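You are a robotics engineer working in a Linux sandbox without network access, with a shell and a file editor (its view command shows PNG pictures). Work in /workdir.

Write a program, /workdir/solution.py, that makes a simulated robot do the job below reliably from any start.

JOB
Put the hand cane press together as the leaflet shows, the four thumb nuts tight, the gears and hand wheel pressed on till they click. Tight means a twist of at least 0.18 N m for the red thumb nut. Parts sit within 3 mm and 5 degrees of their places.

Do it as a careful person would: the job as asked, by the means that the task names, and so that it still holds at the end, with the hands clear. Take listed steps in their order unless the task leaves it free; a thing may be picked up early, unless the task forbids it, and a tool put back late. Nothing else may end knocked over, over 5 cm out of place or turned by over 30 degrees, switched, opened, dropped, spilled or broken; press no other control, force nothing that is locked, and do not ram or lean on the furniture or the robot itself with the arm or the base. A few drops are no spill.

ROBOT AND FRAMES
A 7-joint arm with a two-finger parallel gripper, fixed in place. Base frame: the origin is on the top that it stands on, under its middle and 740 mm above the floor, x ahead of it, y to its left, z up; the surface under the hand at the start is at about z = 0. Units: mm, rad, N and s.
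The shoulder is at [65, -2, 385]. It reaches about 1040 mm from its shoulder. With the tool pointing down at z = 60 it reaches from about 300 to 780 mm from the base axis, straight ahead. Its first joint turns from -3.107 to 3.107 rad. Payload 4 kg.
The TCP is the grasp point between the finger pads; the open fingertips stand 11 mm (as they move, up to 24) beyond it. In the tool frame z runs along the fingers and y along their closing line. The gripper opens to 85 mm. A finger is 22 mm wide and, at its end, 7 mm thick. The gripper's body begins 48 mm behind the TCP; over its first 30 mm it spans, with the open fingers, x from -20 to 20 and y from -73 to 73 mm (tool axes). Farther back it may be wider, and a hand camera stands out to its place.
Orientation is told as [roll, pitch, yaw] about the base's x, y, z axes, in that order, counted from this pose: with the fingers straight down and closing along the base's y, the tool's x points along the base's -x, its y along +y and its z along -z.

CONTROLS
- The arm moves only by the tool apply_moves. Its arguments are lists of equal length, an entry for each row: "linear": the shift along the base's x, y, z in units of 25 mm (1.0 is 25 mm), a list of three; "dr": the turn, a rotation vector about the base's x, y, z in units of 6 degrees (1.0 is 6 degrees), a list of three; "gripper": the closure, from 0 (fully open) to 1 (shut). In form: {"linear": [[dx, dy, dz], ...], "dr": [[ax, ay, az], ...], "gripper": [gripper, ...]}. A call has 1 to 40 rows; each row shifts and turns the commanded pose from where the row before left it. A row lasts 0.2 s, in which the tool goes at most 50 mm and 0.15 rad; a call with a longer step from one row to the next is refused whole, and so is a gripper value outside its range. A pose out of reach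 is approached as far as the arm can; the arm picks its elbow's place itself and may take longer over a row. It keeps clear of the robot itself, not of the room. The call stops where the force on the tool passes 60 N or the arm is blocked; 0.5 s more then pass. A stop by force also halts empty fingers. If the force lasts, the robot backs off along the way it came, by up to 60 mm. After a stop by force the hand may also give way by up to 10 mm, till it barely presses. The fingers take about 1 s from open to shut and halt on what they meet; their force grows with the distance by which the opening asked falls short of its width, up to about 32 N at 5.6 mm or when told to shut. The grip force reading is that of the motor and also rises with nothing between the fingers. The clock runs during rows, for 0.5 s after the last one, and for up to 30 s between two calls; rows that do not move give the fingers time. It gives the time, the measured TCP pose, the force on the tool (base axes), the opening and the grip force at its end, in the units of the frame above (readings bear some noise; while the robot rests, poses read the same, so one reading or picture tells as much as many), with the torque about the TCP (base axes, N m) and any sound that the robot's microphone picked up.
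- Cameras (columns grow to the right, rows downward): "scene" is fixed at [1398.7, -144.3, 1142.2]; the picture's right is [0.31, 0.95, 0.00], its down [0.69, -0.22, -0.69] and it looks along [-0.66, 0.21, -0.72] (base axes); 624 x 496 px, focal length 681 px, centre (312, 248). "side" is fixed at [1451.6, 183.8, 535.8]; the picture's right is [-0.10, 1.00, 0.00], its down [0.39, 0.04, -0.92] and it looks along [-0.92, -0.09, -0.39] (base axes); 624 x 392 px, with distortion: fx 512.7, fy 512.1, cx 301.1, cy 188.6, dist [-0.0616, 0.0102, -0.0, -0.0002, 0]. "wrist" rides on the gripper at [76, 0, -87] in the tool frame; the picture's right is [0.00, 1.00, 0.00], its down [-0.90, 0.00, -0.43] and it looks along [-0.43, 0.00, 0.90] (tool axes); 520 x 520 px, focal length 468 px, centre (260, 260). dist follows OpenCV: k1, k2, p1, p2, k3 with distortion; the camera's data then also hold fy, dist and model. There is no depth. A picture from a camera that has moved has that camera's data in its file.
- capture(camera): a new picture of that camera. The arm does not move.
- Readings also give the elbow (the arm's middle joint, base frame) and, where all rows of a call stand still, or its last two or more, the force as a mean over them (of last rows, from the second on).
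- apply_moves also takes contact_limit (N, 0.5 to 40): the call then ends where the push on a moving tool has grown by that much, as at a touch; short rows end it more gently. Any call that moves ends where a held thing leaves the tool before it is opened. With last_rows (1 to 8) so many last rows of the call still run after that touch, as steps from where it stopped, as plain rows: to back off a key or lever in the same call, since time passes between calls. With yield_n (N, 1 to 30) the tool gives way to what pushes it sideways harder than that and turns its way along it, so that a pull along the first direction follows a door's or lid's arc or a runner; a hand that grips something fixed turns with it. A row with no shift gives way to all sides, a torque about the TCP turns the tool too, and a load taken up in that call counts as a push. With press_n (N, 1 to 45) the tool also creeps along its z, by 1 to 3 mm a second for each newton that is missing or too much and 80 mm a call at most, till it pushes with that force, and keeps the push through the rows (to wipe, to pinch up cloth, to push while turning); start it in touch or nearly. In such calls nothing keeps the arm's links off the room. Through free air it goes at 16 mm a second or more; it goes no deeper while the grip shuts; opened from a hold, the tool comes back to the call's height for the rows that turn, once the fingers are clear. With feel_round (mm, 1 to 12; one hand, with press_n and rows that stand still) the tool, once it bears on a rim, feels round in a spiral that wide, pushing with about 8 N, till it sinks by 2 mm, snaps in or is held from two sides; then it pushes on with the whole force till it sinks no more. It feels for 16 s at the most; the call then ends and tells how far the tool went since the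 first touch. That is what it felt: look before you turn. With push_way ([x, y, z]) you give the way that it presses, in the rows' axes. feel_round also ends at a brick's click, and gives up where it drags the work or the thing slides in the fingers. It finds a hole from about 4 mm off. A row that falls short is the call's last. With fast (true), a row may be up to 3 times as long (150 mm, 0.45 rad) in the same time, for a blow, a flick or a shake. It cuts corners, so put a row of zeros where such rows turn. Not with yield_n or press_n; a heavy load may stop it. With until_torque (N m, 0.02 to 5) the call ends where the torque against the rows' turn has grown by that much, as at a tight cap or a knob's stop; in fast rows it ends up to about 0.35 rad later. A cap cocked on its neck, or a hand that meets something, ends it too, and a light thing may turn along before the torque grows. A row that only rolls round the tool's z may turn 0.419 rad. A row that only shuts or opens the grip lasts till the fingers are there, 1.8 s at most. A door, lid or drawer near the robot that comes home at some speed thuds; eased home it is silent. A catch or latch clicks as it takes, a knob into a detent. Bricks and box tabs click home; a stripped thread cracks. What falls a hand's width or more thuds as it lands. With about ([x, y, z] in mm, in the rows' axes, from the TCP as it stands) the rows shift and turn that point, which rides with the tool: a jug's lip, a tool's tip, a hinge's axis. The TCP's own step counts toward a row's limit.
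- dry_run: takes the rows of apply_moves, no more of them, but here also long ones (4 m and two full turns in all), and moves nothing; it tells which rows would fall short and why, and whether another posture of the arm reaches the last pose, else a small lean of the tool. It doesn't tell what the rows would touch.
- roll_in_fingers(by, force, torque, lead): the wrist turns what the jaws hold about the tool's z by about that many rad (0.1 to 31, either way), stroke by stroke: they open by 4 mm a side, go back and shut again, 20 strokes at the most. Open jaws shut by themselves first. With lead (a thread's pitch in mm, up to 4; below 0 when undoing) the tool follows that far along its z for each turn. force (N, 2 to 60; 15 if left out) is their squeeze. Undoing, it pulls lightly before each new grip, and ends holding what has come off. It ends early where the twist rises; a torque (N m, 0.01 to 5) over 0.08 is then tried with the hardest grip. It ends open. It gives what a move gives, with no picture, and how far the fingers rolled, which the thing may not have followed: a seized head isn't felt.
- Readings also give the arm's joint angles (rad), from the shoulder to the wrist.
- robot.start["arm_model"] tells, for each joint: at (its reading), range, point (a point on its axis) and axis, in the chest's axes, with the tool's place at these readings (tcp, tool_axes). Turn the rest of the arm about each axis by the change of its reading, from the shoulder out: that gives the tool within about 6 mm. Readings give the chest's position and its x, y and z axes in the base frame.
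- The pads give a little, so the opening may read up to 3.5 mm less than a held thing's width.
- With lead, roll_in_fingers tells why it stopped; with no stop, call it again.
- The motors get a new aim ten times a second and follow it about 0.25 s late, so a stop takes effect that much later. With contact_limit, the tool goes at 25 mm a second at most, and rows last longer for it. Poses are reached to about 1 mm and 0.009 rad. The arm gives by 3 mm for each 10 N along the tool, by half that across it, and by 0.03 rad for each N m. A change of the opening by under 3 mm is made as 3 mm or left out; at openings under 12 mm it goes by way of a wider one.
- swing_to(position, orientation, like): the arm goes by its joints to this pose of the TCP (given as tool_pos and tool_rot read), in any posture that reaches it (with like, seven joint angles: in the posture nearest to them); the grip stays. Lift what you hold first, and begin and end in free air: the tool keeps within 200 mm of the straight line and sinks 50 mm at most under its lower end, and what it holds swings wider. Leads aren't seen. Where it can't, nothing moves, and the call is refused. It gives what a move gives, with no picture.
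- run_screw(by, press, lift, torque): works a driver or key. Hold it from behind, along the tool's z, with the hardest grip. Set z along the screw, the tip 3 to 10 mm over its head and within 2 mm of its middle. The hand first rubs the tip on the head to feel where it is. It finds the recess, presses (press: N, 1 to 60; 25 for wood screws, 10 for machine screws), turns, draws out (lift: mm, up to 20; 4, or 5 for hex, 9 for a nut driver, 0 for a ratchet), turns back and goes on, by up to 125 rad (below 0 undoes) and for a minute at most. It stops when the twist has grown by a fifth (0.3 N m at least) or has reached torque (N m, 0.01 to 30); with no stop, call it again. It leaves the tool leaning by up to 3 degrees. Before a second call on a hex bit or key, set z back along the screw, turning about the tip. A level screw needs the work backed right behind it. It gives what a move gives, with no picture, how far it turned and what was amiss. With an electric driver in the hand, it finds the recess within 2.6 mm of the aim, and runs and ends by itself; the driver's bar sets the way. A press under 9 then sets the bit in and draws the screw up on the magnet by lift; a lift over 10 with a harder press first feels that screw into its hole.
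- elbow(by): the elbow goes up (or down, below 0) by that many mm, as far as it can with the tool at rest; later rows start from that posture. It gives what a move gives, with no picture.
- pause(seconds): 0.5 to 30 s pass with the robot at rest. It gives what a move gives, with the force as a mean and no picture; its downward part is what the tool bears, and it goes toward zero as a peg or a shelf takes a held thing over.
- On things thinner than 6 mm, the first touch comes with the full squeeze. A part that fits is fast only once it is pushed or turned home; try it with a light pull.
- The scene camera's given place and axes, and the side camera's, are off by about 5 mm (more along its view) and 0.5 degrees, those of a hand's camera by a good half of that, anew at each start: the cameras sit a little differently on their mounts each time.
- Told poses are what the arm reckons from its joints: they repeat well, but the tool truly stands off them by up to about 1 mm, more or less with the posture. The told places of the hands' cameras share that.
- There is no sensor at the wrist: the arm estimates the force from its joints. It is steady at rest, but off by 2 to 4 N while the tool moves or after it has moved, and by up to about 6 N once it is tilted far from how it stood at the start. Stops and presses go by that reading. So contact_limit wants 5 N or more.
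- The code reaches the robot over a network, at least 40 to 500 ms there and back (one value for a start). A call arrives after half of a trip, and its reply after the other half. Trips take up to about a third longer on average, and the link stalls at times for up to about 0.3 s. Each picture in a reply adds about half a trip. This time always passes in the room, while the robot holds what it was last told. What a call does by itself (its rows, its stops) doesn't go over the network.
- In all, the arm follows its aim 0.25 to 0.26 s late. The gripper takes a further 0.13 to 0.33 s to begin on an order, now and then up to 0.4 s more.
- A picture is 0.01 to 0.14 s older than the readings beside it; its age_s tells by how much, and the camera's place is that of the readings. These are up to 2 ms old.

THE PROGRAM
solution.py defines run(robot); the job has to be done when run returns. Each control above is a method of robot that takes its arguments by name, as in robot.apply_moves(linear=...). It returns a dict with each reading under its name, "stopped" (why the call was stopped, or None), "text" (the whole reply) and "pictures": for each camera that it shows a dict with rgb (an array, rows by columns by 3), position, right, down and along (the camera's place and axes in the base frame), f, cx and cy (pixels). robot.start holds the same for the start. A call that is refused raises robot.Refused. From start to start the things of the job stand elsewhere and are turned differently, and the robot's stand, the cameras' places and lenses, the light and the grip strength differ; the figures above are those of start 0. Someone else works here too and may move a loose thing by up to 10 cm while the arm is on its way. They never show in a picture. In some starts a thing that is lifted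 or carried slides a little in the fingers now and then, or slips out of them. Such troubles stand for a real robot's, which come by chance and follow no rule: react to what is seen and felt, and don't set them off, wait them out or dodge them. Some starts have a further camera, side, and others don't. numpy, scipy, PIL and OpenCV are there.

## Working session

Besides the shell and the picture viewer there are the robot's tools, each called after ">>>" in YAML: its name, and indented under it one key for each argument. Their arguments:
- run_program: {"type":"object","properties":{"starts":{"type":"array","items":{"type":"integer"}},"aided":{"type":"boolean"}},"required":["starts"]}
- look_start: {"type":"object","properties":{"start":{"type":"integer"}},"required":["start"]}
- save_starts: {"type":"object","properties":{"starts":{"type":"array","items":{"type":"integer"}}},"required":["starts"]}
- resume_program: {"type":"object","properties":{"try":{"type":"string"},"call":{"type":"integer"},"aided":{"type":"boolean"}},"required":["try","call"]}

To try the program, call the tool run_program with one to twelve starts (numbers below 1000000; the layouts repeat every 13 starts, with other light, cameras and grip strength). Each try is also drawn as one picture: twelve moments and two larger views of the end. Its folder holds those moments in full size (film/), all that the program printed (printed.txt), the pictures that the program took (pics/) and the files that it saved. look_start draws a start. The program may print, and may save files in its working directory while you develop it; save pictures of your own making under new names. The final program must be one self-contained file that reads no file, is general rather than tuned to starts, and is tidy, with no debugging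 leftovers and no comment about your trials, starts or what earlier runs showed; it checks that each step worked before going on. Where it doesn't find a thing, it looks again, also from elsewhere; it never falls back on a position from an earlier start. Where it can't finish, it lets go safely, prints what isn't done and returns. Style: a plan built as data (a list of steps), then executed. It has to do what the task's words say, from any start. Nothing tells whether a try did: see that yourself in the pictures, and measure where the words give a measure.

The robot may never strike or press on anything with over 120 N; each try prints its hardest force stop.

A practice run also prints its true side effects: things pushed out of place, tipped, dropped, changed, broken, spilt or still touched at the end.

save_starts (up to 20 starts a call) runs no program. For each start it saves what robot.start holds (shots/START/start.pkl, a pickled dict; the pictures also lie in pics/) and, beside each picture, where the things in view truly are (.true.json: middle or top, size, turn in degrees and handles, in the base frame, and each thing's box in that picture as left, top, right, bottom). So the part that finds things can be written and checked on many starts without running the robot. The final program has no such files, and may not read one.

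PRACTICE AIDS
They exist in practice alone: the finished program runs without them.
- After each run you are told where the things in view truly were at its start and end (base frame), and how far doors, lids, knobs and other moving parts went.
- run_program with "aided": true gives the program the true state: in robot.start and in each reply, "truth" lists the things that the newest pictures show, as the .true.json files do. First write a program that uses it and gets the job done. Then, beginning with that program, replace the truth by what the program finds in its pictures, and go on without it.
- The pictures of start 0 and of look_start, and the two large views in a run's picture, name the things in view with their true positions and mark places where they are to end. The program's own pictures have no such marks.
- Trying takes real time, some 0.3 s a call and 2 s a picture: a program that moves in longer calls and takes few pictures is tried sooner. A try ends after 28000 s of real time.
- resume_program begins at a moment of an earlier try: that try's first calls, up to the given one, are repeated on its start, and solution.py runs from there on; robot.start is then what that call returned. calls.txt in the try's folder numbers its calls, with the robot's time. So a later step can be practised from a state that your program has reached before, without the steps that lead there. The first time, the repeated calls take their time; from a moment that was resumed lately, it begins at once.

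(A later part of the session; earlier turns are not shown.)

```bash
cd /workdir && cat src/a_geom.py src/b_parts.py
```

```text
import functools
import itertools
import math
from collections import Counter
from typing import NamedTuple

import cv2
import numpy as np
from scipy.spatial.transform import Rotation

cv2.setNumThreads(1)

# ------------------------------------------------------------------ geometry
# Poses are 4x4 matrices, lengths are mm, angles are rad.

X, Y, Z = np.eye(3)
RAD = math.pi / 180
norm = np.linalg.norm


def unit(v):
    return np.asarray(v, float) / norm(v)


def pose(place=(0, 0, 0), turn=None):
    T = np.eye(4)
    T[:3, 3] = place
    if turn is not None:
        T[:3, :3] = turn
    return T


def shift(x=0.0, y=0.0, z=0.0):
    return pose((x, y, z))


def spin(axis, angle=1.0):
    return pose(turn=Rotation.from_rotvec(np.asarray(axis, float) * angle).as_matrix())


def inverse(T):
    return pose(-T[:3, :3].T @ T[:3, 3], T[:3, :3].T)


def carry(T, points):
    return np.asarray(points, float) @ T[:3, :3].T + T[:3, 3]


def turn_between(A, B):
    """The rotation vector, in base axes, that turns pose A as pose B."""
    return Rotation.from_matrix(B[:3, :3] @ A[:3, :3].T).as_rotvec()


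def nudge(T, step):
    """T shifted by step[:3] and turned about its origin by step[3:], both in its own axes."""
    return T @ shift(*step[:3]) @ spin(step[3:6])


def offset(A, B):
    """The step that nudges A onto B."""
    D = inverse(A) @ B
    return np.r_[D[:3, 3], Rotation.from_matrix(D[:3, :3]).as_rotvec()]


def blend(A, B, share):
    return pose(A[:3, 3] + share * (B[:3, 3] - A[:3, 3]), (spin(turn_between(A, B), share) @ A)[:3, :3])


def wrap(angle):
    return (angle + math.pi) % (2 * math.pi) - math.pi


def angle_about(axis, a, b):
    """The turn about an axis from direction a to direction b, both across that axis."""
    return math.atan2(np.cross(a, b) @ axis, a @ b)


def tip_onto(a, b):
    """The least turn that takes direction a onto direction b."""
    axis = np.cross(a, b)
    if norm(axis) < 1e-9:
        return np.eye(4) if a @ b > 0 else spin(unit(np.cross(a, X if abs(a[0]) < 0.9 else Y)), math.pi)
    return spin(unit(axis), math.atan2(norm(axis), a @ b))


def turned_at(point, turn):
    """A turn about the origin, made about a point instead."""
    return pose(point) @ turn @ pose(-np.asarray(point, float))


def ramp(value, zero, one):
    return np.clip((value - zero) / (one - zero), 0, 1)


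def arc(u, v, radius, first, last, count):
    angles = np.linspace(first, last, count)
    return [(u + radius * math.cos(a), v + radius * math.sin(a)) for a in angles]


def circle(radius, u=0.0, v=0.0, count=24):
    return arc(u, v, radius, 0, 2 * math.pi, count + 1)[:-1]


def oblong(u0, u1, v0, v1):
    return [(u0, v0), (u1, v0), (u1, v1), (u0, v1)]


def rounded(half_u, half_v, radius):
    corners = enumerate([(1, 1), (-1, 1), (-1, -1), (1, -1)])
    return [p for k, (s, t) in corners
            for p in arc(s * (half_u - radius), t * (half_v - radius), radius, k * math.pi / 2, (k + 1) * math.pi / 2, 5)]


class Prism:
    """An outline, perhaps with holes, drawn out along the x, y or z axis."""

    def __init__(self, axis, low, high, outline, holes=(), drawn=True):
        self.order = {"x": [1, 2, 0], "y": [2, 0, 1], "z": [0, 1, 2]}[axis]
        self.low, self.high = min(low, high), max(low, high)
        self.drawn = drawn
        self.loops = []
        for k, loop in enumerate([outline, *holes]):
            loop = np.array(loop, float)
            ahead = np.roll(loop, -1, 0)
            leftward = np.sum(loop[:, 0] * ahead[:, 1] - loop[:, 1] * ahead[:, 0]) > 0
            self.loops.append(loop if leftward == (k == 0) else loop[::-1])
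        self.a = np.vstack(self.loops)
        self.d = np.vstack([np.roll(loop, -1, 0) - loop for loop in self.loops])
        self.boxy = len(self.a) == 4 and not self.d.prod(1).any()
        self.least = np.r_[self.a.min(0), self.low]
        self.most = np.r_[self.a.max(0), self.high]

    def edges(self):
        """Rows of (one end, other end, normal of one face, normal of the other face)."""
        rows = []
        for loop in self.loops:
            along = np.roll(loop, -1, 0) - loop
            out = np.c_[along[:, 1], -along[:, 0], np.zeros(len(loop))] / norm(along, axis=1)[:, None]
            for k, corner in enumerate(loop):
                for w, cap in ((self.low, -Z), (self.high, Z)):
                    rows.append([np.r_[corner, w], np.r_[corner + along[k], w], out[k], cap])
                rows.append([np.r_[corner, self.low], np.r_[corner, self.high], out[k], out[k - 1]])
        return np.array(rows)[:, :, np.argsort(self.order)]

    def covers(self, flat):
        u, v = flat[:, :1] - self.a[:, 0], flat[:, 1:2] - self.a[:, 1]
        spans = (v < 0) != (v < self.d[:, 1])
        left = (u * self.d[:, 1] - v * self.d[:, 0]) * self.d[:, 1] < 0
        return (spans & left).sum(1) % 2 == 1

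    def contains(self, points):
        p = points[:, self.order]
        inside = ((p > self.least) & (p < self.most)).all(1)
        inside[inside] = self.covers(p[inside])
        return inside

    def blocks(self, points, eye):
        """Which lines from the points to the eye pass through the prism."""
        start = points[:, self.order]
        way = eye[self.order] - start + 1e-9
        t0, t1 = (self.least - start) / way, (self.most - start) / way
        enter = np.maximum(np.minimum(t0, t1).max(1), 0)
        leave = np.minimum(np.maximum(t0, t1).min(1), 1)
        hit = enter < leave
        k = np.flatnonzero(hit)
        if len(k) and not self.boxy:
            p = start[k, :2] + way[k, :2] * (enter[k, None] + 1e-7)
            e = way[k, :2] * (leave[k] - enter[k])[:, None]
            u, v = self.a[:, 0] - p[:, :1], self.a[:, 1] - p[:, 1:]
            det = e[:, :1] * self.d[:, 1] - e[:, 1:] * self.d[:, 0] + 1e-12
            s = (u * self.d[:, 1] - v * self.d[:, 0]) / det
            t = (u * e[:, 1:] - v * e[:, :1]) / det
            hit[k] = ((s > 0) & (s < 1) & (t >= 0) & (t < 1)).any(1) | self.covers(p)
        return hit

    def distance(self, points, cap):
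        """How far the nearest point is from the prism (below 0 inside), or cap if that is less."""
        p = points[:, self.order]
        p = p[((p > self.least - cap) & (p < self.most + cap)).all(1)]
        if not len(p):
            return cap
        r = p[:, None, :2] - self.a
        t = np.clip((r * self.d).sum(2) / (self.d ** 2).sum(1), 0, 1)
        side = norm(r - t[..., None] * self.d, axis=2).min(1) * np.where(self.covers(p), -1, 1)
        end = np.maximum(self.low - p[:, 2], p[:, 2] - self.high)
        far = np.hypot(np.maximum(side, 0), np.maximum(end, 0)) + np.minimum(np.maximum(side, end), 0)
        return min(cap, far.min())


def box(x0, x1, y0, y1, z0, z1, drawn=True):
    return Prism("z", z0, z1, oblong(x0, x1, y0, y1), drawn=drawn)


def rod(axis, low, high, radius, u=0.0, v=0.0, bore=0.0, count=24, drawn=True):
    holes = [circle(bore, u, v)] if bore else []
    return Prism(axis, low, high, circle(radius, u, v, count), holes, drawn)


class Shape:
    """A solid made of prisms, with points strung along its edges."""

    def __init__(self, prisms, spacing=2.0):
        self.prisms = prisms
        self.edges = np.vstack([p.edges() for p in prisms if p.drawn])
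        length = norm(self.edges[:, 1] - self.edges[:, 0], axis=1)
        counts = np.maximum(1, np.round(length / spacing)).astype(int)
        self.index = np.repeat(np.arange(len(counts)), counts)
        self.share = np.concatenate([(np.arange(n) + 0.5) / n for n in counts])[:, None]
        ends = self.edges[self.index]
        self.points = ends[:, 0] + self.share * (ends[:, 1] - ends[:, 0])
        self.tangents = (ends[:, 1] - ends[:, 0]) / length[self.index, None]
        self.faces = ends[:, 2:]
        self.sharp = (ends[:, 2] * ends[:, 3]).sum(1) < 0.85
        self.lifted = self.points + 0.15 * self.faces.sum(1)
        self.corners = np.unique(np.vstack([p.edges()[:, 0] for p in prisms]).round(2), axis=0)
        self.middle = (self.corners.min(0) + self.corners.max(0)) / 2
        self.radius = norm(self.corners - self.middle, axis=1).max()

    def filling(self):
        """Some points spread through the solid."""
        points = np.random.default_rng(0).uniform(self.corners.min(0), self.corners.max(0), (6000, 3))
        return points[np.any([prism.contains(points) for prism in self.prisms], 0)][:60]

    def blocks(self, points, eye):
        hit = np.zeros(len(points), bool)
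        for prism in self.prisms:
            hit |= prism.blocks(points, eye)
        return hit

    def seen_from(self, eye):
        """The edge points that show from a place in the shape's own axes, and which are on its outline."""
        facing = ((eye - self.points)[:, None] * self.faces).sum(2) > 0
        outline = facing[:, 0] != facing[:, 1]
        k = np.flatnonzero(outline | (self.sharp & facing[:, 0]))
        k = k[~self.blocks(self.lifted[k], eye)]
        return k, outline[k]

    def distance(self, points, cap):
        points = points[norm(points - self.middle, axis=1) < self.radius + cap]
        return min([p.distance(points, cap) for p in self.prisms]) if len(points) else cap
from a_geom import *  # part

# --------------------------------------------------------------------- parts
# Each part is modelled in the axes that it has in the finished press: x along
# the rollers toward the hand wheel, -y toward the red label, z up.

POST_X, STUD_Y = 64.0, 27.0
BASE_TOP, SLOT_FLOOR, POST_TOP, STUD_TOP = 15.8, 64.0, 168.7, 190.0
BOARD_TOP, BOARD_HALF = 8.0, np.array([130.0, 160.0])
TEETH = 20
SIDES = (1, -1)


def frame_shape():
    prisms = [box(-94.6, 94.6, -84.6, 84.6, 4.8, BASE_TOP), box(-45.3, 45.3, -82.6, -69.7, BASE_TOP, BASE_TOP + 0.1)]
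    for s in SIDES:
        inner, outer = s * (POST_X - 6.7), s * (POST_X + 6.7)
        wall = [(-59.8, BASE_TOP), (59.8, BASE_TOP), (38.9, SLOT_FLOOR), (-38.9, SLOT_FLOOR)]
        prisms += [Prism("x", inner, outer, wall), box(-44.5, 44.5, s * 54.1, s * 58.9, BASE_TOP, 22.2)]
        for t in SIDES:
            prisms.append(box(inner, outer, t * 15.35, t * 38.7, SLOT_FLOOR, POST_TOP))
            prisms.append(rod("z", POST_TOP, STUD_TOP - 0.9, 2.75, s * POST_X, t * STUD_Y, count=16))
    return Shape(prisms, 3)


def bearing_shape(height, notch_below, notch_above):
    def outline(half):
        below = arc(0, 0, 7.6, math.pi, 0, 9) if notch_below else []
        above = arc(0, height, 7.6, 0, -math.pi, 9) if notch_above else []
        return [(-half, 0), *below, (half, 0), (half, height), *above, (-half, height)]

    flanges = [Prism("x", s * 7.7, s * 10.9, outline(18.85)) for s in SIDES]
    return Shape([Prism("x", -7.7, 7.7, outline(14.4)), *flanges], 1.5)


def pan_shape():
    rim = Prism("z", 22, 22.8, rounded(50.35, 51.4, 4), [rounded(48.8, 49.9, 3)])
    wall = [Prism("z", low, low + 7, rounded(out, out + 1, 3), [rounded(out - 1, out, 2)], drawn=False)
            for low, out in ((0, 47.6), (7, 48.7), (14, 49.8))]
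    handles = [box(-10.4, 10.4, s * 51.6, s * 67.5, 12.2, 23) for s in SIDES]
    return Shape([rim, box(-45.7, 45.7, -46.7, 46.7, 3.1, 3.2), *wall, *handles], 3)


def sieve_shape():
    tabs = [box(-10.7, 10.7, s * 44, s * 50.3, 8, 20) for s in SIDES]
    return Shape([box(-50.9, 50.9, -51.8, 51.8, 6.5, 8), box(-47, 47, -47.6, 47.6, 0, 6.5),
                  box(-42.1, 42.1, -40, 40, 8, 8.1), *tabs], 3)


def roller_shape(end):
    return Shape([rod("x", -51.1, 51.1, 21.7, count=36), rod("x", -77.3, -51.1, 6.9),
                  rod("x", 51.1, end, 6.9), rod("x", 77.5, 80.7, 10.3)], 2.5)


def gear_shape():
    flank = ((20.8, -1.9), (24.5, -1), (24.5, 1), (20.8, 1.9))
    outline = [(r * math.sin(a + w / r), r * math.cos(a + w / r))
               for a in np.arange(TEETH) * 2 * math.pi / TEETH for r, w in flank]
    return Shape([Prism("x", -6, 6, outline, [circle(7.2)])], 2.5)


def wheel_shape():
    rim = Prism("x", -5.8, 5.8, circle(57.6, count=48), [circle(47.9, count=48)])
    spokes = [rod(axis, s * 15.5, s * 48.2, 4.5, count=12) for axis in "yz" for s in SIDES]
    return Shape([rim, rod("x", -10.3, 9.7, 15.8, bore=7.15), rod("x", 9.7, 28.6, 7.4, 0, 49.7), *spokes], 3)


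def leaflet_shape():
    sheet = Prism("x", -210, 210, [(0, 0), (3, 0), (151, 258), (149, 259)])
    return Shape([sheet, box(-210, 210, 3, 186, 0, 1.5, drawn=False)], 8)


def half_turns(*axes, at=(0, 0, 0)):
    return [np.eye(4)] + [turned_at(at, spin(axis, math.pi)) for axis in axes]


def round_about(axis, count):
    return [spin(axis, k * 2 * math.pi / count) for k in range(count)]


class Kind:
    """A sort of thing: its shape and colour, the turns that map it onto itself, and how it can lie.

    ups are its own directions that may point up, and tilts the slopes it may take on a board's edge.
    ribs is 1 if it has grooves round its x axis, and -1 if the lack of them tells it from a like thing.
    """

    def __init__(self, name, shape, colour, twins=None, ups=(Z,), tilts=(), yaws=36, ribs=0):
        self.name, self.shape, self.colour, self.ribs = name, shape, colour, ribs
        self.twins = np.array(twins or [np.eye(4)])
        self.ups, self.tilts, self.yaws = ups, [tilt * RAD for tilt in tilts], yaws

    def rests(self):
        """The ways it can lie on a level top, each told once."""
        rests = []
        for up, turn in itertools.product(self.ups, round_about(Z, self.yaws)):
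            rest = turn @ tip_onto(up, Z)
            if all(self.turn_apart(rest, other) > 0.02 for other in rests):
                rests.append(rest)
        return rests

    def turn_apart(self, A, B):
        traces = np.einsum("ij,kij->k", A[:3, :3].T @ B[:3, :3], self.twins[:, :3, :3])
        return math.acos(np.clip((traces.max() - 1) / 2, -1, 1))


BOARD = Kind("board", Shape([box(-130, 130, -160, 160, 0, BOARD_TOP)], 6), "wood", half_turns(Z), yaws=72)
LEAFLET = Kind("leaflet", leaflet_shape(), "print", yaws=90)
STAND = Kind("robot's stand", Shape([box(-250, 130, -200, 200, 0, 100)], 12), "black")
FRAME = Kind("frame", frame_shape(), "green", yaws=60)
PAN = Kind("juice pan", pan_shape(), "steel", half_turns(Z), tilts=(7,))
SIEVE = Kind("pulp sieve", sieve_shape(), "steel", half_turns(Z), tilts=(7,))
BRONZE = Kind("bronze bearing", bearing_shape(20, False, True), "brass", half_turns(Z), (Z, X, Y, -Z), (14, 28), 24)
WHITE = Kind("white spacer bearing", bearing_shape(46, True, True), "white", half_turns(X, Y, Z, at=(0, 0, 23)),
             (Z, X, Y), (12, 24), 24)
BLACK = Kind("black pressure bearing", bearing_shape(37, True, False), "black", half_turns(Z), (Z, X, Y, -Z), (12, 24), 24)
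YOKE = Kind("yoke", Shape([Prism("z", 0.2, 10.8, oblong(-10.8, 10.8, -39.8, 39.8), [circle(3.7, 0, s * STUD_Y) for s in SIDES])]),
            "green", half_turns(X, Y, Z, at=(0, 0, 5.5)), (Z, X), (11, 25))
NUT = Kind("thumb nut", Shape([rod("z", 4.7, 15, 12.15, bore=3), rod("z", 0, 4.7, 7)], 1.5), "red",
           round_about(Z, 72), (Z, -Z, X, unit([1, 0, 1])), (17, 34, 50), 12)
GROOVED = Kind("grooved roller", roller_shape(92.4), "steel", round_about(X, 72), yaws=72, ribs=1)
FLUTED = Kind("fluted roller", roller_shape(113.8), "steel", round_about(X, 72), yaws=72, ribs=-1)
GEAR_TWINS = [a @ b for a in round_about(X, TEETH) for b in half_turns(Z)]
GEAR_UPS = (Z, carry(spin(X, math.pi / TEETH), Z), X)
BRASS_GEAR = Kind("brass gear", gear_shape(), "brass", GEAR_TWINS, GEAR_UPS, (12,))
BLACK_GEAR = Kind("black gear", gear_shape(), "black", GEAR_TWINS, GEAR_UPS, (12,))
WHEEL = Kind("hand wheel", wheel_shape(), "red", ups=(Z, X), yaws=48)
GEAR_RACK = Kind("gear rack", Shape([box(-12, 12, -24, 24, BOARD_TOP, 18)], 3), "wood")
WHEEL_RACK = Kind("wheel rack", Shape([box(-12, 12, -45.5, 45.5, BOARD_TOP, 25.5)], 3), "wood")
RACKS = {BRASS_GEAR: GEAR_RACK, BLACK_GEAR: GEAR_RACK, WHEEL: WHEEL_RACK}
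```

```bash
cd /workdir && cat src/c_vision.py
```

```text
from b_parts import *  # part

# -------------------------------------------------------------------- vision


# How much a pixel is of each colour, from log(red / green), log(green / blue) and
# log(brightness), all taken against the table's colour, and from the edges around it.
TINTS = {
    "red": lambda rg, gb, light, busy: ramp(rg - 0.3 * np.maximum(gb, 0), 0.25, 0.5),
    "green": lambda rg, gb, light, busy: ramp(rg, -0.15, -0.3) * ramp(gb, -0.14, -0.04),
    "blue": lambda rg, gb, light, busy: ramp(rg, -0.08, -0.18) * ramp(gb, -0.1, -0.18),
    "brass": lambda rg, gb, light, busy: ramp(gb, 0.33, 0.5) * ramp(rg, -0.05, 0.05) * ramp(rg - 0.3 * gb, 0.4, 0.25),
    "wood": lambda rg, gb, light, busy: (ramp(gb, 0.07, 0.15) * ramp(gb, 0.5, 0.36) * ramp(rg, 0.0, 0.06)
                                         * ramp(rg, 0.35, 0.25) * ramp(light, -0.9, -0.6)),
    "black": lambda rg, gb, light, busy: ramp(light, -0.4, -0.8) * ramp(abs(rg), 0.25, 0.15) * ramp(gb, 0.3, 0.18),
    "white": lambda rg, gb, light, busy: (ramp(light, -1.0, -0.65) * ramp(gb, 0.17, 0.09) * ramp(abs(rg), 0.14, 0.08)
                                          * np.maximum(0.2 + 0.6 * busy, ramp(light - cv2.blur(np.maximum(light, -0.15), (81, 81)), 0.08, 0.2))),
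    "steel": lambda rg, gb, light, busy: (ramp(gb, 0.12, 0.04) * ramp(gb, -0.24, -0.16) * ramp(abs(rg), 0.2, 0.12)
                                          * (0.2 + 0.4 * busy + 0.4 * ramp(rg + gb, -0.03, -0.09))),
    "print": lambda rg, gb, light, busy: busy * ramp(gb, 0.2, 0.1) * ramp(light, -1.2, -0.6),
}


def tone_of(light):
    """Light on a scale on which the camera's grain is alike in dark and bright places."""
    return 16 * np.sqrt(light + 6)


def way_of(directions):
    """Which of the eight edge maps belongs to each direction in the picture."""
    return np.rint(np.arctan2(directions[..., 1], directions[..., 0]) * 8 / math.pi).astype(int) % 8


class View:
    """One picture with its camera, and maps of its edges and colours."""

    def __init__(self, picture, mount=np.eye(4), hand=None, white=None):
        axes = Rotation.from_matrix(np.c_[picture["right"], picture["down"], picture["along"]]).as_matrix()
        self.told = pose(picture["position"], axes)
        self.camera = self.told @ mount
        self.hand = hand
        self.focal = picture["f"]
        self.centre = np.array([picture["cx"], picture["cy"]]) - 0.5
        self.rgb = np.asarray(picture["rgb"], np.uint8)
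        self.size = np.array(self.rgb.shape[1::-1])
        self.light = cv2.GaussianBlur(np.float32(self.rgb), (0, 0), 0.7)
        self.white = self.usual_white() if white is None else white
        self.maps = {}

    def usual_white(self):
        """A first guess at the table's colour: that of the bright and plain pixels within the arm's reach."""
        uv = np.mgrid[0:self.size[0]:4, 0:self.size[1]:4].reshape(2, -1).T
        near = uv[norm(self.ground(uv, 0)[:, :2], axis=1) < 900]
        colours = self.rgb[near[:, 1], near[:, 0]] if len(near) > 100 else self.rgb.reshape(-1, 3)
        bright = colours[colours[:, 2] >= np.percentile(colours[:, 2], 70)]
        return np.median(bright, 0)

    def kept(self, key, make):
        if key not in self.maps:
            self.maps[key] = make()
        return self.maps[key]

    def tint(self, colour):
        """How much each pixel is of a colour, from 0 to 1."""
        def make():
            r, g, b = np.log((cv2.GaussianBlur(self.light, (0, 0), 0.5) + 8) / np.float32(self.white + 8)).transpose(2, 0, 1)
            return np.float16(TINTS[colour](r - g, g - b, g, self.busy()))
        return self.kept(colour, make)

    def slopes(self):
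        """The strength of the edges across each of eight directions, in per cent."""
        def make():
            du, dv = (cv2.Sobel(tone_of(self.light), -1, *way, scale=0.125) for way in ((1, 0), (0, 1)))
            uu, uv, vv = (du * du).sum(2), (du * dv).sum(2), (dv * dv).sum(2)
            strength, way = np.sqrt(uu + vv), np.arctan2(2 * uv, uu - vv)
            strength = ramp(strength / (strength + 8), 0.2, 0.8)
            return np.uint8([100 * strength * np.maximum(np.cos(way - k * math.pi / 4), 0) ** 1.5 for k in range(8)])
        return self.kept("slopes", make)

    def busy(self):
        """How near each pixel is to edges, from 0 to 1."""
        return self.kept("busy", lambda: ramp(cv2.GaussianBlur(np.float32(self.slopes().max(0)), (0, 0), 5), 2, 12))

    def grain(self, slack):
        """The edge maps, spread by so many pixels, with less worth where edges run every way."""
        def make():
            disc = cv2.getStructuringElement(cv2.MORPH_ELLIPSE, (2 * slack + 1,) * 2)
            maps = np.array([cv2.GaussianBlur(cv2.dilate(m, disc), (0, 0), 0.6 * slack) for m in self.slopes()])
            return np.int8(maps - maps.sum(0, np.int16) // 16)
        return self.kept(slack, make)

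    def cells(self, uv):
        """The rows and columns nearest to places in the picture."""
        uv = np.clip(uv + 0.5, 0, self.size - 1).astype(np.intp)
        return uv[..., 1], uv[..., 0]

    @property
    def eye(self):
        return self.camera[:3, 3]

    def pixels(self, points):
        q = carry(inverse(self.camera), points)
        return q[..., :2] / np.maximum(q[..., 2:], 1) * self.focal + self.centre

    def ground(self, pixels, height):
        """Where the rays through the pixels meet a level plane."""
        rays = np.c_[(np.reshape(pixels, (-1, 2)) - self.centre) / self.focal, np.ones(np.size(pixels) // 2)]
        rays = rays @ self.camera[:3, :3].T
        return self.eye + rays * ((height - self.eye[2]) / np.minimum(rays[:, 2:], -0.05))

    def shows(self, points, others=(), border=4):
        """Which points are in the picture and not hidden by the hand or by other bodies."""
        uv = self.pixels(points)
        seen = ((uv > border) & (uv < self.size - 1 - border)).all(1)
        for body in [*others, *filter(None, [self.hand])]:
            if seen.any() and body.may_block(points[seen], self.eye):
                local = inverse(body.T)
                seen[seen] = ~body.kind.shape.blocks(carry(local, points[seen]), carry(local, self.eye))
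        return seen

    def edge_peaks(self, uv, normals, reach):
        """Offsets and strengths of the edges that cross lines of so many pixels either way."""
        steps = np.arange(-reach - 1, reach + 1.01, 0.5)
        profile = 0
        for aside in (-1.5, 0, 1.5):
            line = uv[:, None] + normals[:, None] * steps[:, None] + normals[:, None, ::-1] * (-aside, aside)
            profile = profile + cv2.remap(self.light, line.astype(np.float32), None, cv2.INTER_LINEAR,
                                          borderMode=cv2.BORDER_REPLICATE) / 3
        slope = norm(profile[:, 2:] - profile[:, :-2], axis=2)
        before, here, after = slope[:, :-2], slope[:, 1:-1], slope[:, 2:]
        tone = tone_of(profile)
        contrast = norm(tone[:, 3:-1] - tone[:, 1:-3], axis=2)
        peak = (here >= before) & (here > after) & (contrast > 2)
        finer = 0.25 * (after - before) / np.maximum(2 * here - after - before, 1e-6)
        return steps[2:-2] + np.where(peak, finer, 0), np.where(peak, contrast / (contrast + 10), 0)

    def edge_points(self, shape, T, others=(), most=600):
        """The edge points that should show: their indices, their places in the camera's axes,
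        the outward normals of their planes of sight, and which of them are on the outline."""
        local = inverse(self.camera) @ T
        k, outline = shape.seen_from(inverse(local)[:3, 3])
        q = carry(local, shape.points[k])
        planes = np.cross(q, shape.tangents[k] @ local[:3, :3].T)
        planes[(planes @ local[:3, :3] * shape.faces[k].sum(1)).sum(1) < 0] *= -1
        width = norm(planes[:, :2], axis=1)
        keep = np.flatnonzero((width > 0.25 * q[:, 2]) & self.shows(carry(T, shape.lifted[k]), others))
        if len(keep) > most:
            keep = keep[np.linspace(0, len(keep) - 1, most).astype(int)]
        return k[keep], q[keep], planes[keep] / width[keep, None], outline[keep]


class Body:
    """A thing of some kind at a pose."""

    def __init__(self, kind, T, rating=0.0):
        self.kind, self.T, self.rating = kind, T, rating

    @property
    def middle(self):
        return carry(self.T, self.kind.shape.middle)

    def may_block(self, points, eye, margin=0.0):
        rays, to_middle = points - eye, self.middle - eye
        nearest = rays * np.clip(rays @ to_middle / (rays ** 2).sum(1), 0, 1)[:, None]
        return (norm(nearest - to_middle, axis=1) < self.kind.shape.radius + margin).any()


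def fit(shape, guess, views, spread, reaches=(8, 5, 3, 2), others=(), mount_spread=None):
    """The pose near a guess at which the shape's edges lie on those of the pictures, and that pose
    as each picture has it (the arm tells a camera's place to about a millimetre only).

    spread is a square root of the guess's covariance, in the shape's own axes. With mount_spread the
    camera's place on the hand is fitted too, and the views are changed to match.
    """
    T, count = guess, len(views)
    slips = np.zeros((count, 3))
    slack = [0.001 if count == 1 else 0.2 + 0.002 * norm(view.eye - guess[:3, 3]) for view in views]
    sigmas = np.r_[np.ones(6), np.full(6, 1e-6) if mount_spread is None else mount_spread, np.repeat(slack, 3)]
    trust = np.diag(sigmas ** -2.0)
    trust[:6, :6] = np.linalg.inv(spread @ spread.T)
    for reach in reaches:
        rows = []
        for n, view in enumerate(views):
            k, q, planes, _ = view.edge_points(shape, pose(slips[n]) @ T, others)
            if len(k) > 5:
                slope = planes * view.focal / q[:, 2:]
                own = slope @ (inverse(view.camera) @ T)[:3, :3]
                jacobian = np.c_[own, np.cross(shape.points[k], own), -slope, -np.cross(q, slope), np.zeros((len(k), 3 * count))]
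                jacobian[:, 12 + 3 * n:15 + 3 * n] = slope @ view.camera[:3, :3].T
                found = view.edge_peaks(q[:, :2] / q[:, 2:] * view.focal + view.centre, planes[:, :2], reach)
                rows.append((jacobian, *found, np.full((len(k), 1), min(0.5, 60 / len(k)))))
        if not rows:
            break
        jacobian, places, strengths, weights = (np.vstack(part) for part in zip(*rows))
        remount = np.zeros(6) if mount_spread is None else offset(views[0].camera, views[0].told)
        pull = trust @ np.r_[offset(T, guess), remount, -slips.ravel()]
        step = np.zeros(len(pull))
        for blur in np.geomspace(reach / 2, max(reach / 5, 0.6), 6):
            votes = strengths * np.exp(-0.5 * ((places - (jacobian @ step)[:, None]) / blur) ** 2)
            total = votes.sum(1)
            weighted = jacobian * (weights[:, 0] * total / (total + 0.15) / blur ** 2)[:, None]
            step = np.linalg.solve(weighted.T @ jacobian + trust,
                                   weighted.T @ ((votes * places).sum(1) / (total + 1e-9)) + pull)
        T = nudge(T, step[:6])
        slips += step[12:].reshape(-1, 3)
        if mount_spread is not None:
            for view in views:
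                view.camera = nudge(view.camera, step[6:12])
    return T, [pose(slip) @ T for slip in slips]


def spread_of(T, shifts, turns, centre=(0, 0, 0), axes=np.eye(3)):
    """Leeway along and about the given axes (base frame), through a point of the shape, as fit takes it."""
    local = T[:3, :3].T @ axes
    lever = np.cross(centre, local.T).T
    return np.block([[local * shifts, lever * turns], [np.zeros((3, 3)), local * turns]])


def rate(kind, poses, views, others=()):
    """How well the pictures bear out a thing at its pose in each: about 1 if it is there, under 0.5 if not."""
    shape = kind.shape
    total, weight = 0.0, 0.0
    for T, view in zip(poses, views):
        k, q, planes, outline = view.edge_points(shape, T, others)
        filling = carry(T, shape.filling)
        filling = filling[view.shows(filling, others)]
        if len(k) < 12 or len(filling) < 5 or not outline.any():
            continue
        uv, normals, scale = q[:, :2] / q[:, 2:] * view.focal + view.centre, planes[:, :2], view.focal / q[:, 2].mean()
        places, strengths = view.edge_peaks(uv, normals, 3)
        near = np.exp(-0.5 * (places / max(0.9, 0.45 * scale)) ** 2)
        edges = np.average((ramp(strengths, 0.1, 0.5) * near).max(1), weights=1 + outline)
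        tint = view.tint(kind.colour)
        around = (uv + normals * (3 + scale))[outline]
        colour = tint[view.cells(view.pixels(filling))].mean() - 0.6 * tint[view.cells(around)].mean()
        if kind.ribs:
            along = view.pixels(carry(T, X)) - view.pixels(T[:3, 3])
            ribbed = view.slopes()[(way_of(along), *view.cells(view.pixels(filling)))].mean()
            colour -= 0.5 * ramp(kind.ribs * (ribbed - 5.5), 2.5, -2.5)
        share = len(filling) / len(shape.filling)
        total += share * (0.8 * edges + 0.5 * colour)
        weight += share
    return total / max(weight, 0.3 if len(views) == 1 else 1.25)


def beyond_boards(points, boards):
    """How far outside the nearest board each point is; below 0 over a board."""
    beyond = np.full(len(points), 1e4)
    for board in boards:
        beyond = np.minimum(beyond, (abs(carry(inverse(board.T), points)[:, :2]) - BOARD_HALF).max(1))
    return beyond


def floor_height(points, boards):
    return BOARD_TOP * (beyond_boards(points, boards) < 0)


def rise(shape, T, boards, moves=np.zeros((1, 1, 3))):
    """How far a shape has to rise, after each of the moves, to just touch the table or a board."""
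    points = carry(T, shape.points)
    points = points[points[:, 2] < points[:, 2].min() + BOARD_TOP]
    points = points[np.argsort(points[:, 2])][::1 + len(points) // 60] + moves
    return (floor_height(points.reshape(-1, 3), boards).reshape(len(moves), -1) - points[..., 2]).max(1)


def downhill(place, radius, boards):
    """The level directions in which a thing at a place could lean off a board's edge."""
    ways = []
    for board in boards:
        local = carry(inverse(board.T), place)[:2]
        beyond = abs(local) - BOARD_HALF
        if beyond.max() < radius + 5:
            ways += [board.T[:3, k] * np.sign(local[k]) for k in (0, 1) if beyond[k] > -8]
    return ways + [unit(sum(ways))] if len(ways) == 2 else ways


def seeds(kind, views, centre, span, others, boards):
    """Places around a centre where the pictures show the kind's colour, the likeliest first."""
    step = max(3.0, kind.shape.radius / 12)
    line = np.arange(-span, span + 1, step)
    grid = np.stack(np.meshgrid(line + centre[0], line + centre[1], [np.ptp(kind.shape.corners[:, 2]) / 2 + 5]), -1).reshape(-1, 3)
    heat, weight = np.zeros(len(grid)), np.full(len(grid), 0.05)
    for view in views:
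        seen = view.shows(grid)
        tint = view.tint(kind.colour)[view.cells(view.pixels(grid))] * seen
        lit = np.flatnonzero(tint > 0.05)
        if len(lit):
            taken = lit[~view.shows(view.ground(view.pixels(grid[lit]), 0), others)]
            tint[taken], seen[taken] = 0, False
        heat += tint
        weight += 0.15 + 0.85 * seen
    heat = (heat / weight).reshape(len(line), -1) ** 1.5
    heat = sum(share * cv2.GaussianBlur(heat, (0, 0), size * kind.shape.radius / step) for share, size in ((1, 0.3), (-0.8, 1)))
    width = 2 * round(0.4 * kind.shape.radius / step) + 1
    peaks = np.flatnonzero((heat == cv2.dilate(heat, np.ones((width, width)))) & (heat > 0.04))
    nearness = ramp(beyond_boards(grid[peaks], boards), 120, -10)
    return grid[peaks[np.argsort(-heat.ravel()[peaks] * (0.15 + nearness ** 2))]]


def ways_to_lie(kind, place, boards):
    leans = [spin(np.cross(Z, way), tilt) for way in downhill(place, kind.shape.radius, boards) for tilt in kind.tilts]
    return kind.rests + [lean @ rest for lean in leans for rest in kind.rests if kind is not NUT or rest[2, 2] > 0.99]


def scan(kind, views, seed, turns, others, boards, keep=5):
    """Of the given turns and the places near a seed, the few that match the pictures best."""
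    shape = kind.shape
    step = max(2.0, shape.radius / 16)
    line = np.arange(-8, 9) * step
    moves = np.stack(np.meshgrid(line, line, [0]), -1).reshape(-1, 1, 3)
    near = [[body for body in others if body.may_block(seed[None], view.eye, shape.radius)] for view in views]
    on_edge = abs(beyond_boards(seed[None], boards)[0]) < shape.radius + line[-1]
    guesses = []
    for turn in turns:
        T = pose(seed) @ turn @ pose(-shape.middle)
        T = shift(z=rise(shape, T, boards)[0]) @ T
        if on_edge:
            moves[:, 0, 2] = rise(shape, T, boards, moves * (1, 1, 0))
        score, weight = np.zeros(len(moves)), 0.0
        for view, blockers in zip(views, near):
            filling = carry(T, shape.filling[:30])
            filling = filling[view.shows(filling, blockers)]
            if len(filling) < 6:
                continue
            k, q, planes, outline = view.edge_points(shape, T, blockers, most=70)
            if outline.sum() < 5:
                continue
            slack = max(1, round(0.7 * step * view.focal / q[:, 2].mean()))
            uv = view.pixels(carry(T, shape.points[k]) + moves)
            tint = view.tint(kind.colour)
            score += len(filling) / 30 * (
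                0.01 * view.grain(slack)[(way_of(planes), *view.cells(uv))].mean(1)
                + 0.5 * tint[view.cells(view.pixels(filling + moves))].mean(1)
                - 0.4 * tint[view.cells(uv[:, outline] + planes[outline, :2] * (2 + 1.5 * slack))].mean(1))
            weight += len(filling) / 30
        guesses.append((score.max() / max(weight, 1.5), pose(moves[score.argmax(), 0]) @ T))
    guesses.sort(key=lambda guess: -guess[0])
    usual = [guess for guess in guesses[keep:] if guess[1][2, 2] > 0.8]
    return [T for _, T in guesses[:keep] + usual[:2]]


def reaches_for(error, place, views):
    """Ever shorter ranges, in pixels, in which to seek the edges of a thing that is known to so many mm."""
    first = np.clip(max(error * view.focal / norm(place - view.eye) for view in views), 4, 24)
    return np.rint(np.geomspace(first, 2, 2 + round(2 * math.log(first / 2))))


def refine(kind, guess, views, others, boards):
    """A body fitted to the pictures from a rough guess; it lies level unless it is on a board's edge."""
    shape = kind.shape
    middle = carry(guess, shape.middle)
    leans = kind.tilts and (abs(guess[2, :3]).max() < 0.98 or downhill(middle, shape.radius, boards))
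    tilt = 0.15 if leans else 0.3 / shape.radius
    spread = spread_of(guess, [shape.radius / 4, shape.radius / 4, 3 if leans else 1.5], [tilt, tilt, 0.2], shape.middle)
    T, poses = fit(shape, guess, views, spread, reaches_for(max(3.5, shape.radius / 14), middle, views), others)
    return Body(kind, T, rate(kind, poses, views, others))


def candidates(kind, views, centre, span, others, boards, count, turns):
    """Bodies fitted at one seed after another, till enough of them are sure."""
    found, sure = [], []
    for k, seed in enumerate(seeds(kind, views, centre, span, others, boards)[:count + 14]):
        if len(sure) >= count and k > count:
            break
        guesses = scan(kind, views, seed, turns(kind, seed, boards), others, boards)
        best = max((refine(kind, T, views, others, boards) for T in guesses), key=lambda body: body.rating)
        found.append(best)
        if best.rating > 0.85 and not any(overlap(best, body) for body in sure):
            sure.append(best)
    return found


def overlap(one, other):
    """Whether two bodies claim the same room."""
    small, large = sorted((one, other), key=lambda body: body.kind.shape.radius)
    points = carry(inverse(large.T) @ small.T, small.kind.shape.filling)
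    corners = large.kind.shape.corners
    return ((points > corners.min(0)) & (points < corners.max(0))).all(1).mean() > 0.25


def search(wanted, views, centre, span, others=(), boards=(), least=0.55, turns=ways_to_lie):
    """The things that the pictures show around a centre, the surest first; wanted tells how many of each kind."""
    found = [body for kind, count in wanted.items()
             for body in candidates(kind, views, centre, span, others, boards, count, turns)]
    best, rivals = [], [body for body in others if body.kind in wanted or body.kind.ribs]
    for body in sorted(found, key=lambda body: -body.rating):
        room = sum(other.kind is body.kind for other in best) < wanted[body.kind]
        if room and body.rating > least and not any(overlap(body, other) for other in best + rivals):
            best.append(body)
    missing = Counter(wanted) - Counter(body.kind for body in best)
    if best and missing:
        best += search(missing, views, centre, span, [*others, *best], boards, least, turns)
    return best
```

```bash
cd /workdir && cat src/d_arm.py
```

```text
from c_vision import *  # part

# ----------------------------------------------------------------------- arm

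OPEN_GAP = 85.0
TOOL_DOWN = np.diag([-1.0, 1.0, -1.0])


def fingertip(gap):
    """How far the fingertips stand beyond the TCP at an opening."""
    return math.sqrt(57 ** 2 - (gap / 2 - 5.2) ** 2) - 32.1


@functools.lru_cache(None)
def fingers(gap):
    """The two fingers at an opening, in tool axes."""
    half, tip, spread = gap / 2, fingertip(gap), gap / OPEN_GAP
    bend = np.array([62 + 7 * spread, -62 - 26 * spread])
    pad = [(half, tip), (half + 7, tip), (half + 14, tip - 9), (half + 14, tip - 36), (half, tip - 38)]
    link = [(half, tip - 38), (half + 14, tip - 36), (half + 31, tip - 42), bend, bend - (4, 8), (30, -98)]
    knuckle = [(half + 2, tip - 50), (half + 14, tip - 50), (19, -82), (7, -82)]
    prisms = [Prism("x", -width, width, [(s * y, z) for y, z in outline])
              for outline, width in ((pad, 11), (link, 14), (knuckle, 19.5)) for s in SIDES]
    return Kind("fingers", Shape(prisms, 4), "black")


PALM = Kind("palm, camera and wrist", Shape([
    box(-20, 20, -42, 42, -105, -48), rod("z", -260, -103, 39, count=12), rod("z", -355, -260, 52, count=12),
    box(-56, -30, -18, 18, -122, -84), box(33, 80, -47, 47, -170, -143),
    Prism("y", -14, 14, [(-83, 87), (-95, 62), (-118, 36), (-128, 36), (-119, 73), (-107, 99)])], 8), "black")


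class Trouble(Exception):
    """A step did not go as planned."""


class Slipped(Trouble):
    """The held thing left the fingers."""


class Posture(NamedTuple):
    joints: np.ndarray
    spare: float
    elbow: np.ndarray
    wrist: np.ndarray


class Arm:
    """Moves the tool, and keeps both the pose asked for (aim) and the pose reached (now)."""

    def __init__(self, robot):
        self.robot = robot
        self.closure = 0.0
        self.heard = ""
        self.read(robot.start)
        self.aim = self.now
        model = robot.start["arm_model"]
        points = np.array(model["point"]) + robot.start["chest position"]
        self.shoulder = np.r_[points[0, :2], points[1, 2]]
        self.upper, self.lower = norm(points[3] - points[1]), norm(points[5] - points[3])
        self.hand_length = norm(np.subtract(model["tcp"], model["point"][5]))

    def read(self, reply):
        self.reply = reply
        self.now = pose(reply["tool_pos"], Rotation.from_euler("xyz", reply["tool_rot"]).as_matrix() @ TOOL_DOWN)
        self.force = np.array(reply["ft_force"])
        self.gap = reply["finger_gap"]
        self.joints = np.array(reply["joint angles"])
        return reply

    def posture(self, T):
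        """The arm at a tool pose with its elbow up, and how much reach it has to spare there."""
        wrist = T[:3, 3] - self.hand_length * T[:3, 2]
        span = norm(wrist - self.shoulder)
        way = (wrist - self.shoulder) / span
        along = min(self.upper, (self.upper ** 2 - self.lower ** 2 + span ** 2) / (2 * span))
        side = unit([-way[1], way[0], 0])
        upper = along * way + math.sqrt(max(0, self.upper ** 2 - along ** 2)) * np.cross(way, side)
        forearm = unit(span * way - upper)
        hinge = np.cross(forearm, T[:3, 2])
        joints = [math.atan2(way[1], way[0]), angle_about(side, Z, upper), 0, angle_about(side, upper, forearm),
                  angle_about(forearm, hinge, side), math.atan2(norm(hinge), forearm @ T[:3, 2]),
                  math.atan2(hinge @ T[:3, 0], -hinge @ T[:3, 1])]
        spare = min(self.upper + self.lower - span, span - 235, norm(wrist[:2] - self.shoulder[:2]) - 130)
        return Posture(np.array(joints), spare, self.shoulder + upper, wrist)

    def tool_at(self, joints):
        T = pose(self.shoulder)
        for roll, bend, length in zip(joints[::2] * (1, -1, -1, -1), joints[1::2], (self.upper, self.lower, self.hand_length)):
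            T = T @ spin(Z, roll) @ spin(Y, bend) @ shift(z=length)
        return T @ spin(Z, math.pi - joints[6])

    def strain(self, T):
        """How awkward a tool pose is for the arm: 0 at ease, infinite out of reach."""
        joints, spare = self.posture(T)[:2]
        twist, bend, roll = abs(joints[4:])
        if spare < 6 or twist > 1.9 or not 0.15 < bend < 1.98:
            return math.inf
        return max(0, 45 - spare) / 20 + max(0, 0.45 - bend) * 6 + max(0, bend - 1.75) * 5 + max(0, roll - 2.5) * 4

    def within_reach(self, T):
        """The pose, drawn in toward the arm's column as far as the arm needs."""
        inward = unit((self.shoulder - self.posture(T).wrist) * (1, 1, 0))
        for _ in range(30):
            if norm(self.posture(T).wrist - self.shoulder) < self.upper + self.lower - 8:
                break
            T = pose(5 * inward) @ T
        return T

    def rows(self, poses):
        steps = list(zip([self.aim, *poses], poses))
        return {"linear": [((b[:3, 3] - a[:3, 3]) / 25).tolist() for a, b in steps],
                "dr": [(turn_between(a, b) / (6 * RAD)).tolist() for a, b in steps],
                "gripper": [self.closure] * len(steps)}

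    def follow(self, poses, **options):
        """Runs through the poses; gives None, or why the robot stopped on the way."""
        for k in range(0, len(poses), 40):
            batch = poses[k:k + 40]
            start = self.aim
            stopped = self.read(self.robot.apply_moves(**self.rows(batch), **options))["stopped"]
            self.aim = batch[-1]
            if stopped and "row's line" in stopped:
                path = [start, *batch]
                self.aim = min((blend(a, b, s) for a, b in zip(path, path[1:]) for s in np.linspace(0, 1, 17)),
                               key=lambda T: norm(T[:3, 3] - self.now[:3, 3]))
            elif stopped or "press_n" in options or "yield_n" in options:
                self.aim = self.now
            if stopped:
                return stopped
        return None

    def line(self, goal, pace=30.0, **options):
        """Goes straight to a pose, by so many mm a row at most."""
        return self.follow(in_steps([self.aim, goal], pace, ease=not options), **options)

    def set_gap(self, gap):
        self.closure = float(np.clip(1 - gap / OPEN_GAP, 0, 1))
        return self.follow([self.aim])

    def swing(self, T):
        """Goes by the joints to a tool pose with the elbow up; gives None, or why the robot stopped on the way."""
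        turn = Rotation.from_matrix(T[:3, :3] @ TOOL_DOWN).as_euler("xyz")
        like = np.clip(self.posture(T).joints, -3, 3)
        stopped = self.read(self.robot.swing_to(position=T[:3, 3].tolist(), orientation=turn.tolist(), like=like.tolist()))["stopped"]
        self.aim = self.now if stopped else T
        return stopped


def in_steps(corners, pace, ease=True):
    """Rows along a chain of poses, each no longer than the robot takes; with ease, gentle at both ends."""
    lengths = [max(norm(b[:3, 3] - a[:3, 3]) / pace, norm(turn_between(a, b)) / 0.14, 1e-6)
               for a, b in zip(corners, corners[1:])]
    marks = np.r_[0, np.cumsum(lengths)]
    steps = np.ones(math.ceil(marks[-1]))
    if ease and marks[-1] > 0.4:
        steps = np.r_[0.4, np.ones(max(0, math.ceil(marks[-1] - 0.8))), 0.4]
    places = np.interp(np.cumsum(steps) / steps.sum() * marks[-1], marks, np.arange(len(marks)))
    starts = np.minimum(places.astype(int), len(lengths) - 1)
    return [blend(corners[k], corners[k + 1], place - k) for k, place in zip(starts, places)]
```

```bash
cd /workdir && cat src/e_world.py
```

```text
from d_arm import *  # part

# ---------------------------------------------------------------------- grips


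class Grip(NamedTuple):
    """A way to hold a part: the tool's pose in the part's axes, and the part's width there."""
    T: np.ndarray
    width: float
    cost: float
    mounts: bool


def grips(point, across, width, toward, depth, angles=(0,), cost=0.0, mounts=True):
    """Grips that close along a line through a point, with the fingertips so far beyond that point."""
    found = []
    for angle, side in itertools.product(angles, SIDES):
        along = carry(spin(across, angle * RAD), toward)
        T = pose(point, np.c_[np.cross(side * across, along), side * across, along]) @ shift(z=depth - fingertip(width))
        found.append(Grip(T, width, cost + abs(angle) / 25, mounts))
    return found


def block_grips(kind, bite):
    """Grips on a block: from above across its thickness to mount it, and from all round to turn it over."""
    shape = kind.shape
    size = np.ptp(shape.corners, axis=0)
    found = []
    for top in {tuple(twin[:3, 2].round()) for twin in kind.twins}:
        point = shape.middle + np.array(top) * (size[2] / 2 - bite / 2)
        found += grips(point, X, size[0], -np.array(top), bite / 2, (0, -10, 10, -20, 20, -30, 30))
    for k in np.flatnonzero(size < 60):
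        across, toward = np.eye(3)[k], np.eye(3)[k - 1]
        for angle, depth in itertools.product(range(0, 360, 15), (0, 5)):
            along = carry(spin(across, angle * RAD), toward)
            reach = min(size / np.maximum(2 * abs(along), 1e-6))
            found += grips(shape.middle - along * max(0, reach - 16), across, size[k], along, depth,
                           cost=1.5 - depth / 10, mounts=False)
    return found


def nut_grips():
    found = []
    for turn in round_about(Z, 24)[:12]:
        across = carry(turn, Y)
        found += grips(10 * Z, across, 24.6, -Z, 5.5)
        for angle in (*range(15, 180, 15), 180, *range(-15, -180, -15)):
            found += grips(11 * Z, across, 24.6, carry(spin(across, angle * RAD), -Z), 3, cost=1, mounts=False)
    return found


def gear_grips():
    return [grip for turn in round_about(X, 2 * TEETH) for side in SIDES for grip in
            grips(2 * side * X, carry(turn, Y), 48.8, carry(turn @ spin(Y, side * 35 * RAD), -Z), 6, (0, -10, 10, -20, 20))]


def roller_grips(balance):
    return [grip for turn in round_about(X, 24) for grip in
            grips(balance * X, carry(turn, Y), 43.6, carry(turn, -Z), 11, (0, -10, 10, -20, 20, -30, 30))]


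def pan_grips():
    """Grips on either handle, clear of the wall."""
    return [grip for s, lean in itertools.product(SIDES, (-12, 0, 12, 24, 36)) for grip in
            grips((0, s * (53.6 + 11 * math.cos(lean * RAD) + 8 * abs(math.sin(lean * RAD))), 18), X, 21.6, -Z, 7, [-s * lean])]


def sieve_grips():
    """Grips on either tab, clear of the plate."""
    return [grip for s, lean in itertools.product(SIDES, (0, 12, 24, 36)) for grip in
            grips((0, s * 47, 15), X, 21.6, -Z, 5.5 * math.cos(lean * RAD) - 5 * math.sin(lean * RAD), [-s * lean])]


GRIPS = {
    PAN: pan_grips(), SIEVE: sieve_grips(),
    BRONZE: block_grips(BRONZE, 10), WHITE: block_grips(WHITE, 18), BLACK: block_grips(BLACK, 11),
    YOKE: block_grips(YOKE, 8.5), NUT: nut_grips(),
    GROOVED: roller_grips(1.5), FLUTED: roller_grips(3.5),
    BRASS_GEAR: gear_grips(), BLACK_GEAR: gear_grips(),
    WHEEL: [grip for angle in range(-45, 46, 9) for turn in (0, -15, 15, -30, 30) for grip in
            grips((19.5 + max(0, -angle) / 5, 0, 49.7), carry(spin(X, turn * RAD), Y), 14.8,
                  carry(spin(X, turn * RAD) @ spin(Y, angle * RAD), -Z), 8, cost=abs(angle) / 40 + abs(turn) / 20)],
}


# ---------------------------------------------------------------------- table


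def apart(one, other, cap):
    """The distance between two bodies, or cap if that is less."""
    if norm(one.middle - other.middle) > one.kind.shape.radius + other.kind.shape.radius + cap:
        return cap
    between = inverse(one.T) @ other.T
    cap = one.kind.shape.distance(carry(between, other.kind.shape.points), cap)
    return other.kind.shape.distance(carry(inverse(between), one.kind.shape.points), cap)


class Table:
    """What is known to stand on the table. Until it has been surveyed, all below the level counts as taken."""

    def __init__(self):
        self.level = 280.0
        self.frame = None
        self.boards, self.loose = [], []
        self.fixtures = [Body(STAND, np.eye(4))]
        self.seated = {}

    def press(self):
        """The frame and the parts seated in it."""
        return [self.frame, *(Body(body.kind, self.frame.T @ body.T) for body in self.seated.values())] if self.frame else []

    def bodies(self, but=None):
        return [body for body in self.press() + self.fixtures + self.loose if body is not but]

    def room(self, movers, but=None, cap=30.0, floor=1):
        """The least distance from the moving bodies to anything else, or cap if that is less.

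        Distances to the table and the boards, whose heights are well known, count `floor` times.
        """
        for mover in movers:
            cap = min(cap, floor * (carry(mover.T, mover.kind.shape.corners)[:, 2].min() - self.level))
            for body in self.boards + self.bodies(but):
                if cap > 0:
                    times = floor if body.kind is BOARD else 1
                    cap = times * apart(mover, body, cap / times)
        return cap

    def room_at(self, points, cap):
        return min([cap] + [body.kind.shape.distance(carry(inverse(body.T), points), cap) for body in self.bodies()])

    def free_spots(self, part):
        """Places on the boards where a part can be set down, the roomiest first."""
        radius = part.kind.shape.radius
        others = np.vstack([carry(body.T, body.kind.shape.points[::4]) for body in self.bodies(part)])
        spots = []
        for board in self.boards:
            axes = [np.linspace(-half, half, 7) for half in BOARD_HALF - radius - 12]
            spots += list(carry(board.T, [(x, y, BOARD_TOP) for x, y in itertools.product(*axes)]))
        free = [norm(others[:, :2] - spot[:2], axis=1).min() - radius for spot in spots]
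        worth = [min(room, 70) - 0.15 * abs(norm(spot[:2]) - 520) - 0.03 * norm(spot - part.middle)
                 for spot, room in zip(spots, free)]
        return [spots[k] for k in np.argsort(worth)[::-1] if free[k] > 12]


# --------------------------------------------------------------------- pilot


class Pilot:
    """Takes the hand, and what it holds, from place to place without touching anything."""

    def __init__(self, arm, table):
        self.arm, self.table = arm, table
        self.held = None

    @staticmethod
    def movers(T, gap, held):
        hand = [Body(fingers(round(gap)), T), Body(PALM, T)]
        return hand + [Body(held.kind, T @ held.T)] if held else hand

    def room(self, T, gap, held=None, but=None, cap=30.0, floor=1):
        """How far the hand, a held part and the forearm are from everything else at a tool pose."""
        posture = self.arm.posture(T)
        forearm = np.linspace(posture.wrist, posture.elbow, 6)
        return self.table.room(self.movers(T, gap, held), but, self.table.room_at(forearm, cap + 55) - 55, floor)

    def raised(self, T, height):
        """The pose, lifted till the lowest point of the hand and its load is at a height."""
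        lowest = min(carry(body.T, body.kind.shape.corners)[:, 2].min() for body in self.movers(T, self.arm.gap, self.held))
        return self.arm.within_reach(shift(z=max(0, height - lowest)) @ T)

    def swing_path(self, start, goal):
        """The tool's poses as the joints go evenly from one pose to another."""
        first, last = (self.arm.posture(T).joints for T in (start, goal))
        first[6] = self.arm.joints[6] + wrap(first[6] - self.arm.joints[6])
        return [start, *(self.arm.tool_at(joints) for joints in np.linspace(first, last, 13)[1:-1]), goal]

    def margin(self, path, least):
        """By how much a path falls short of keeping well clear of things; the count ends once it is under least."""
        ends = [(T[:3, 3], self.room(T, self.arm.gap, self.held)) for T in (path[0], path[-1])]
        margin = 0.0
        for T in in_steps(path, 25, ease=False):
            wanted = min(25, *(room - 2 + 0.1 * norm(T[:3, 3] - place) for place, room in ends))
            room = self.room(T, self.arm.gap, self.held, cap=max(wanted, 2))
            margin = min(margin, room - wanted) if room > min(1, wanted) else -math.inf
            if margin <= least:
                break
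        return margin

    def travel(self, goal):
        """Goes to a pose: straight if it is near, else by the lowest swing that keeps clear, or the roomiest."""
        start = self.arm.aim
        if norm(goal[:2, 3] - start[:2, 3]) < 80 and norm(turn_between(start, goal)) < 0.4 and self.margin([start, goal], -1) == 0:
            return self.go(goal)
        best, most = None, -math.inf
        for height in (150, 190, 230, 305, 360):
            path = self.swing_path(self.raised(start, height), self.raised(goal, height))
            margin = self.margin([start, *path, goal], most)
            if margin > most:
                best, most = path, margin
            if most == 0:
                break
        if best is None:
            raise Trouble("no free path")
        self.go(best[0], rest=False)
        sweep = abs(self.arm.posture(best[-1]).joints[0] - self.arm.joints[0])
        stride = 12 // min(4, 1 + int(sweep / 1.1))
        for T in best[stride::stride]:
            self.arrive(self.arm.swing(T), T)
        self.go(goal)

    def go(self, goal, pace=35.0, rest=True):
        """Goes straight to a pose through free air."""
        if rest or not np.allclose(goal, self.arm.aim):
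            self.arrive(self.arm.follow(in_steps([self.arm.aim, goal], pace) + [goal] * rest), goal)

    def arrive(self, stopped, goal):
        """Checks that the tool and its load have got to a pose."""
        self.check_hold()
        miss = offset(self.arm.now, goal)
        if stopped or norm(miss[:3]) > 8 or norm(miss[3:]) > 0.06:
            self.arm.aim = self.arm.now
            raise Trouble(stopped or "the arm fell short")

    def check_hold(self):
        if self.held and self.arm.gap < 4:
            raise Slipped("the part left the fingers")
```

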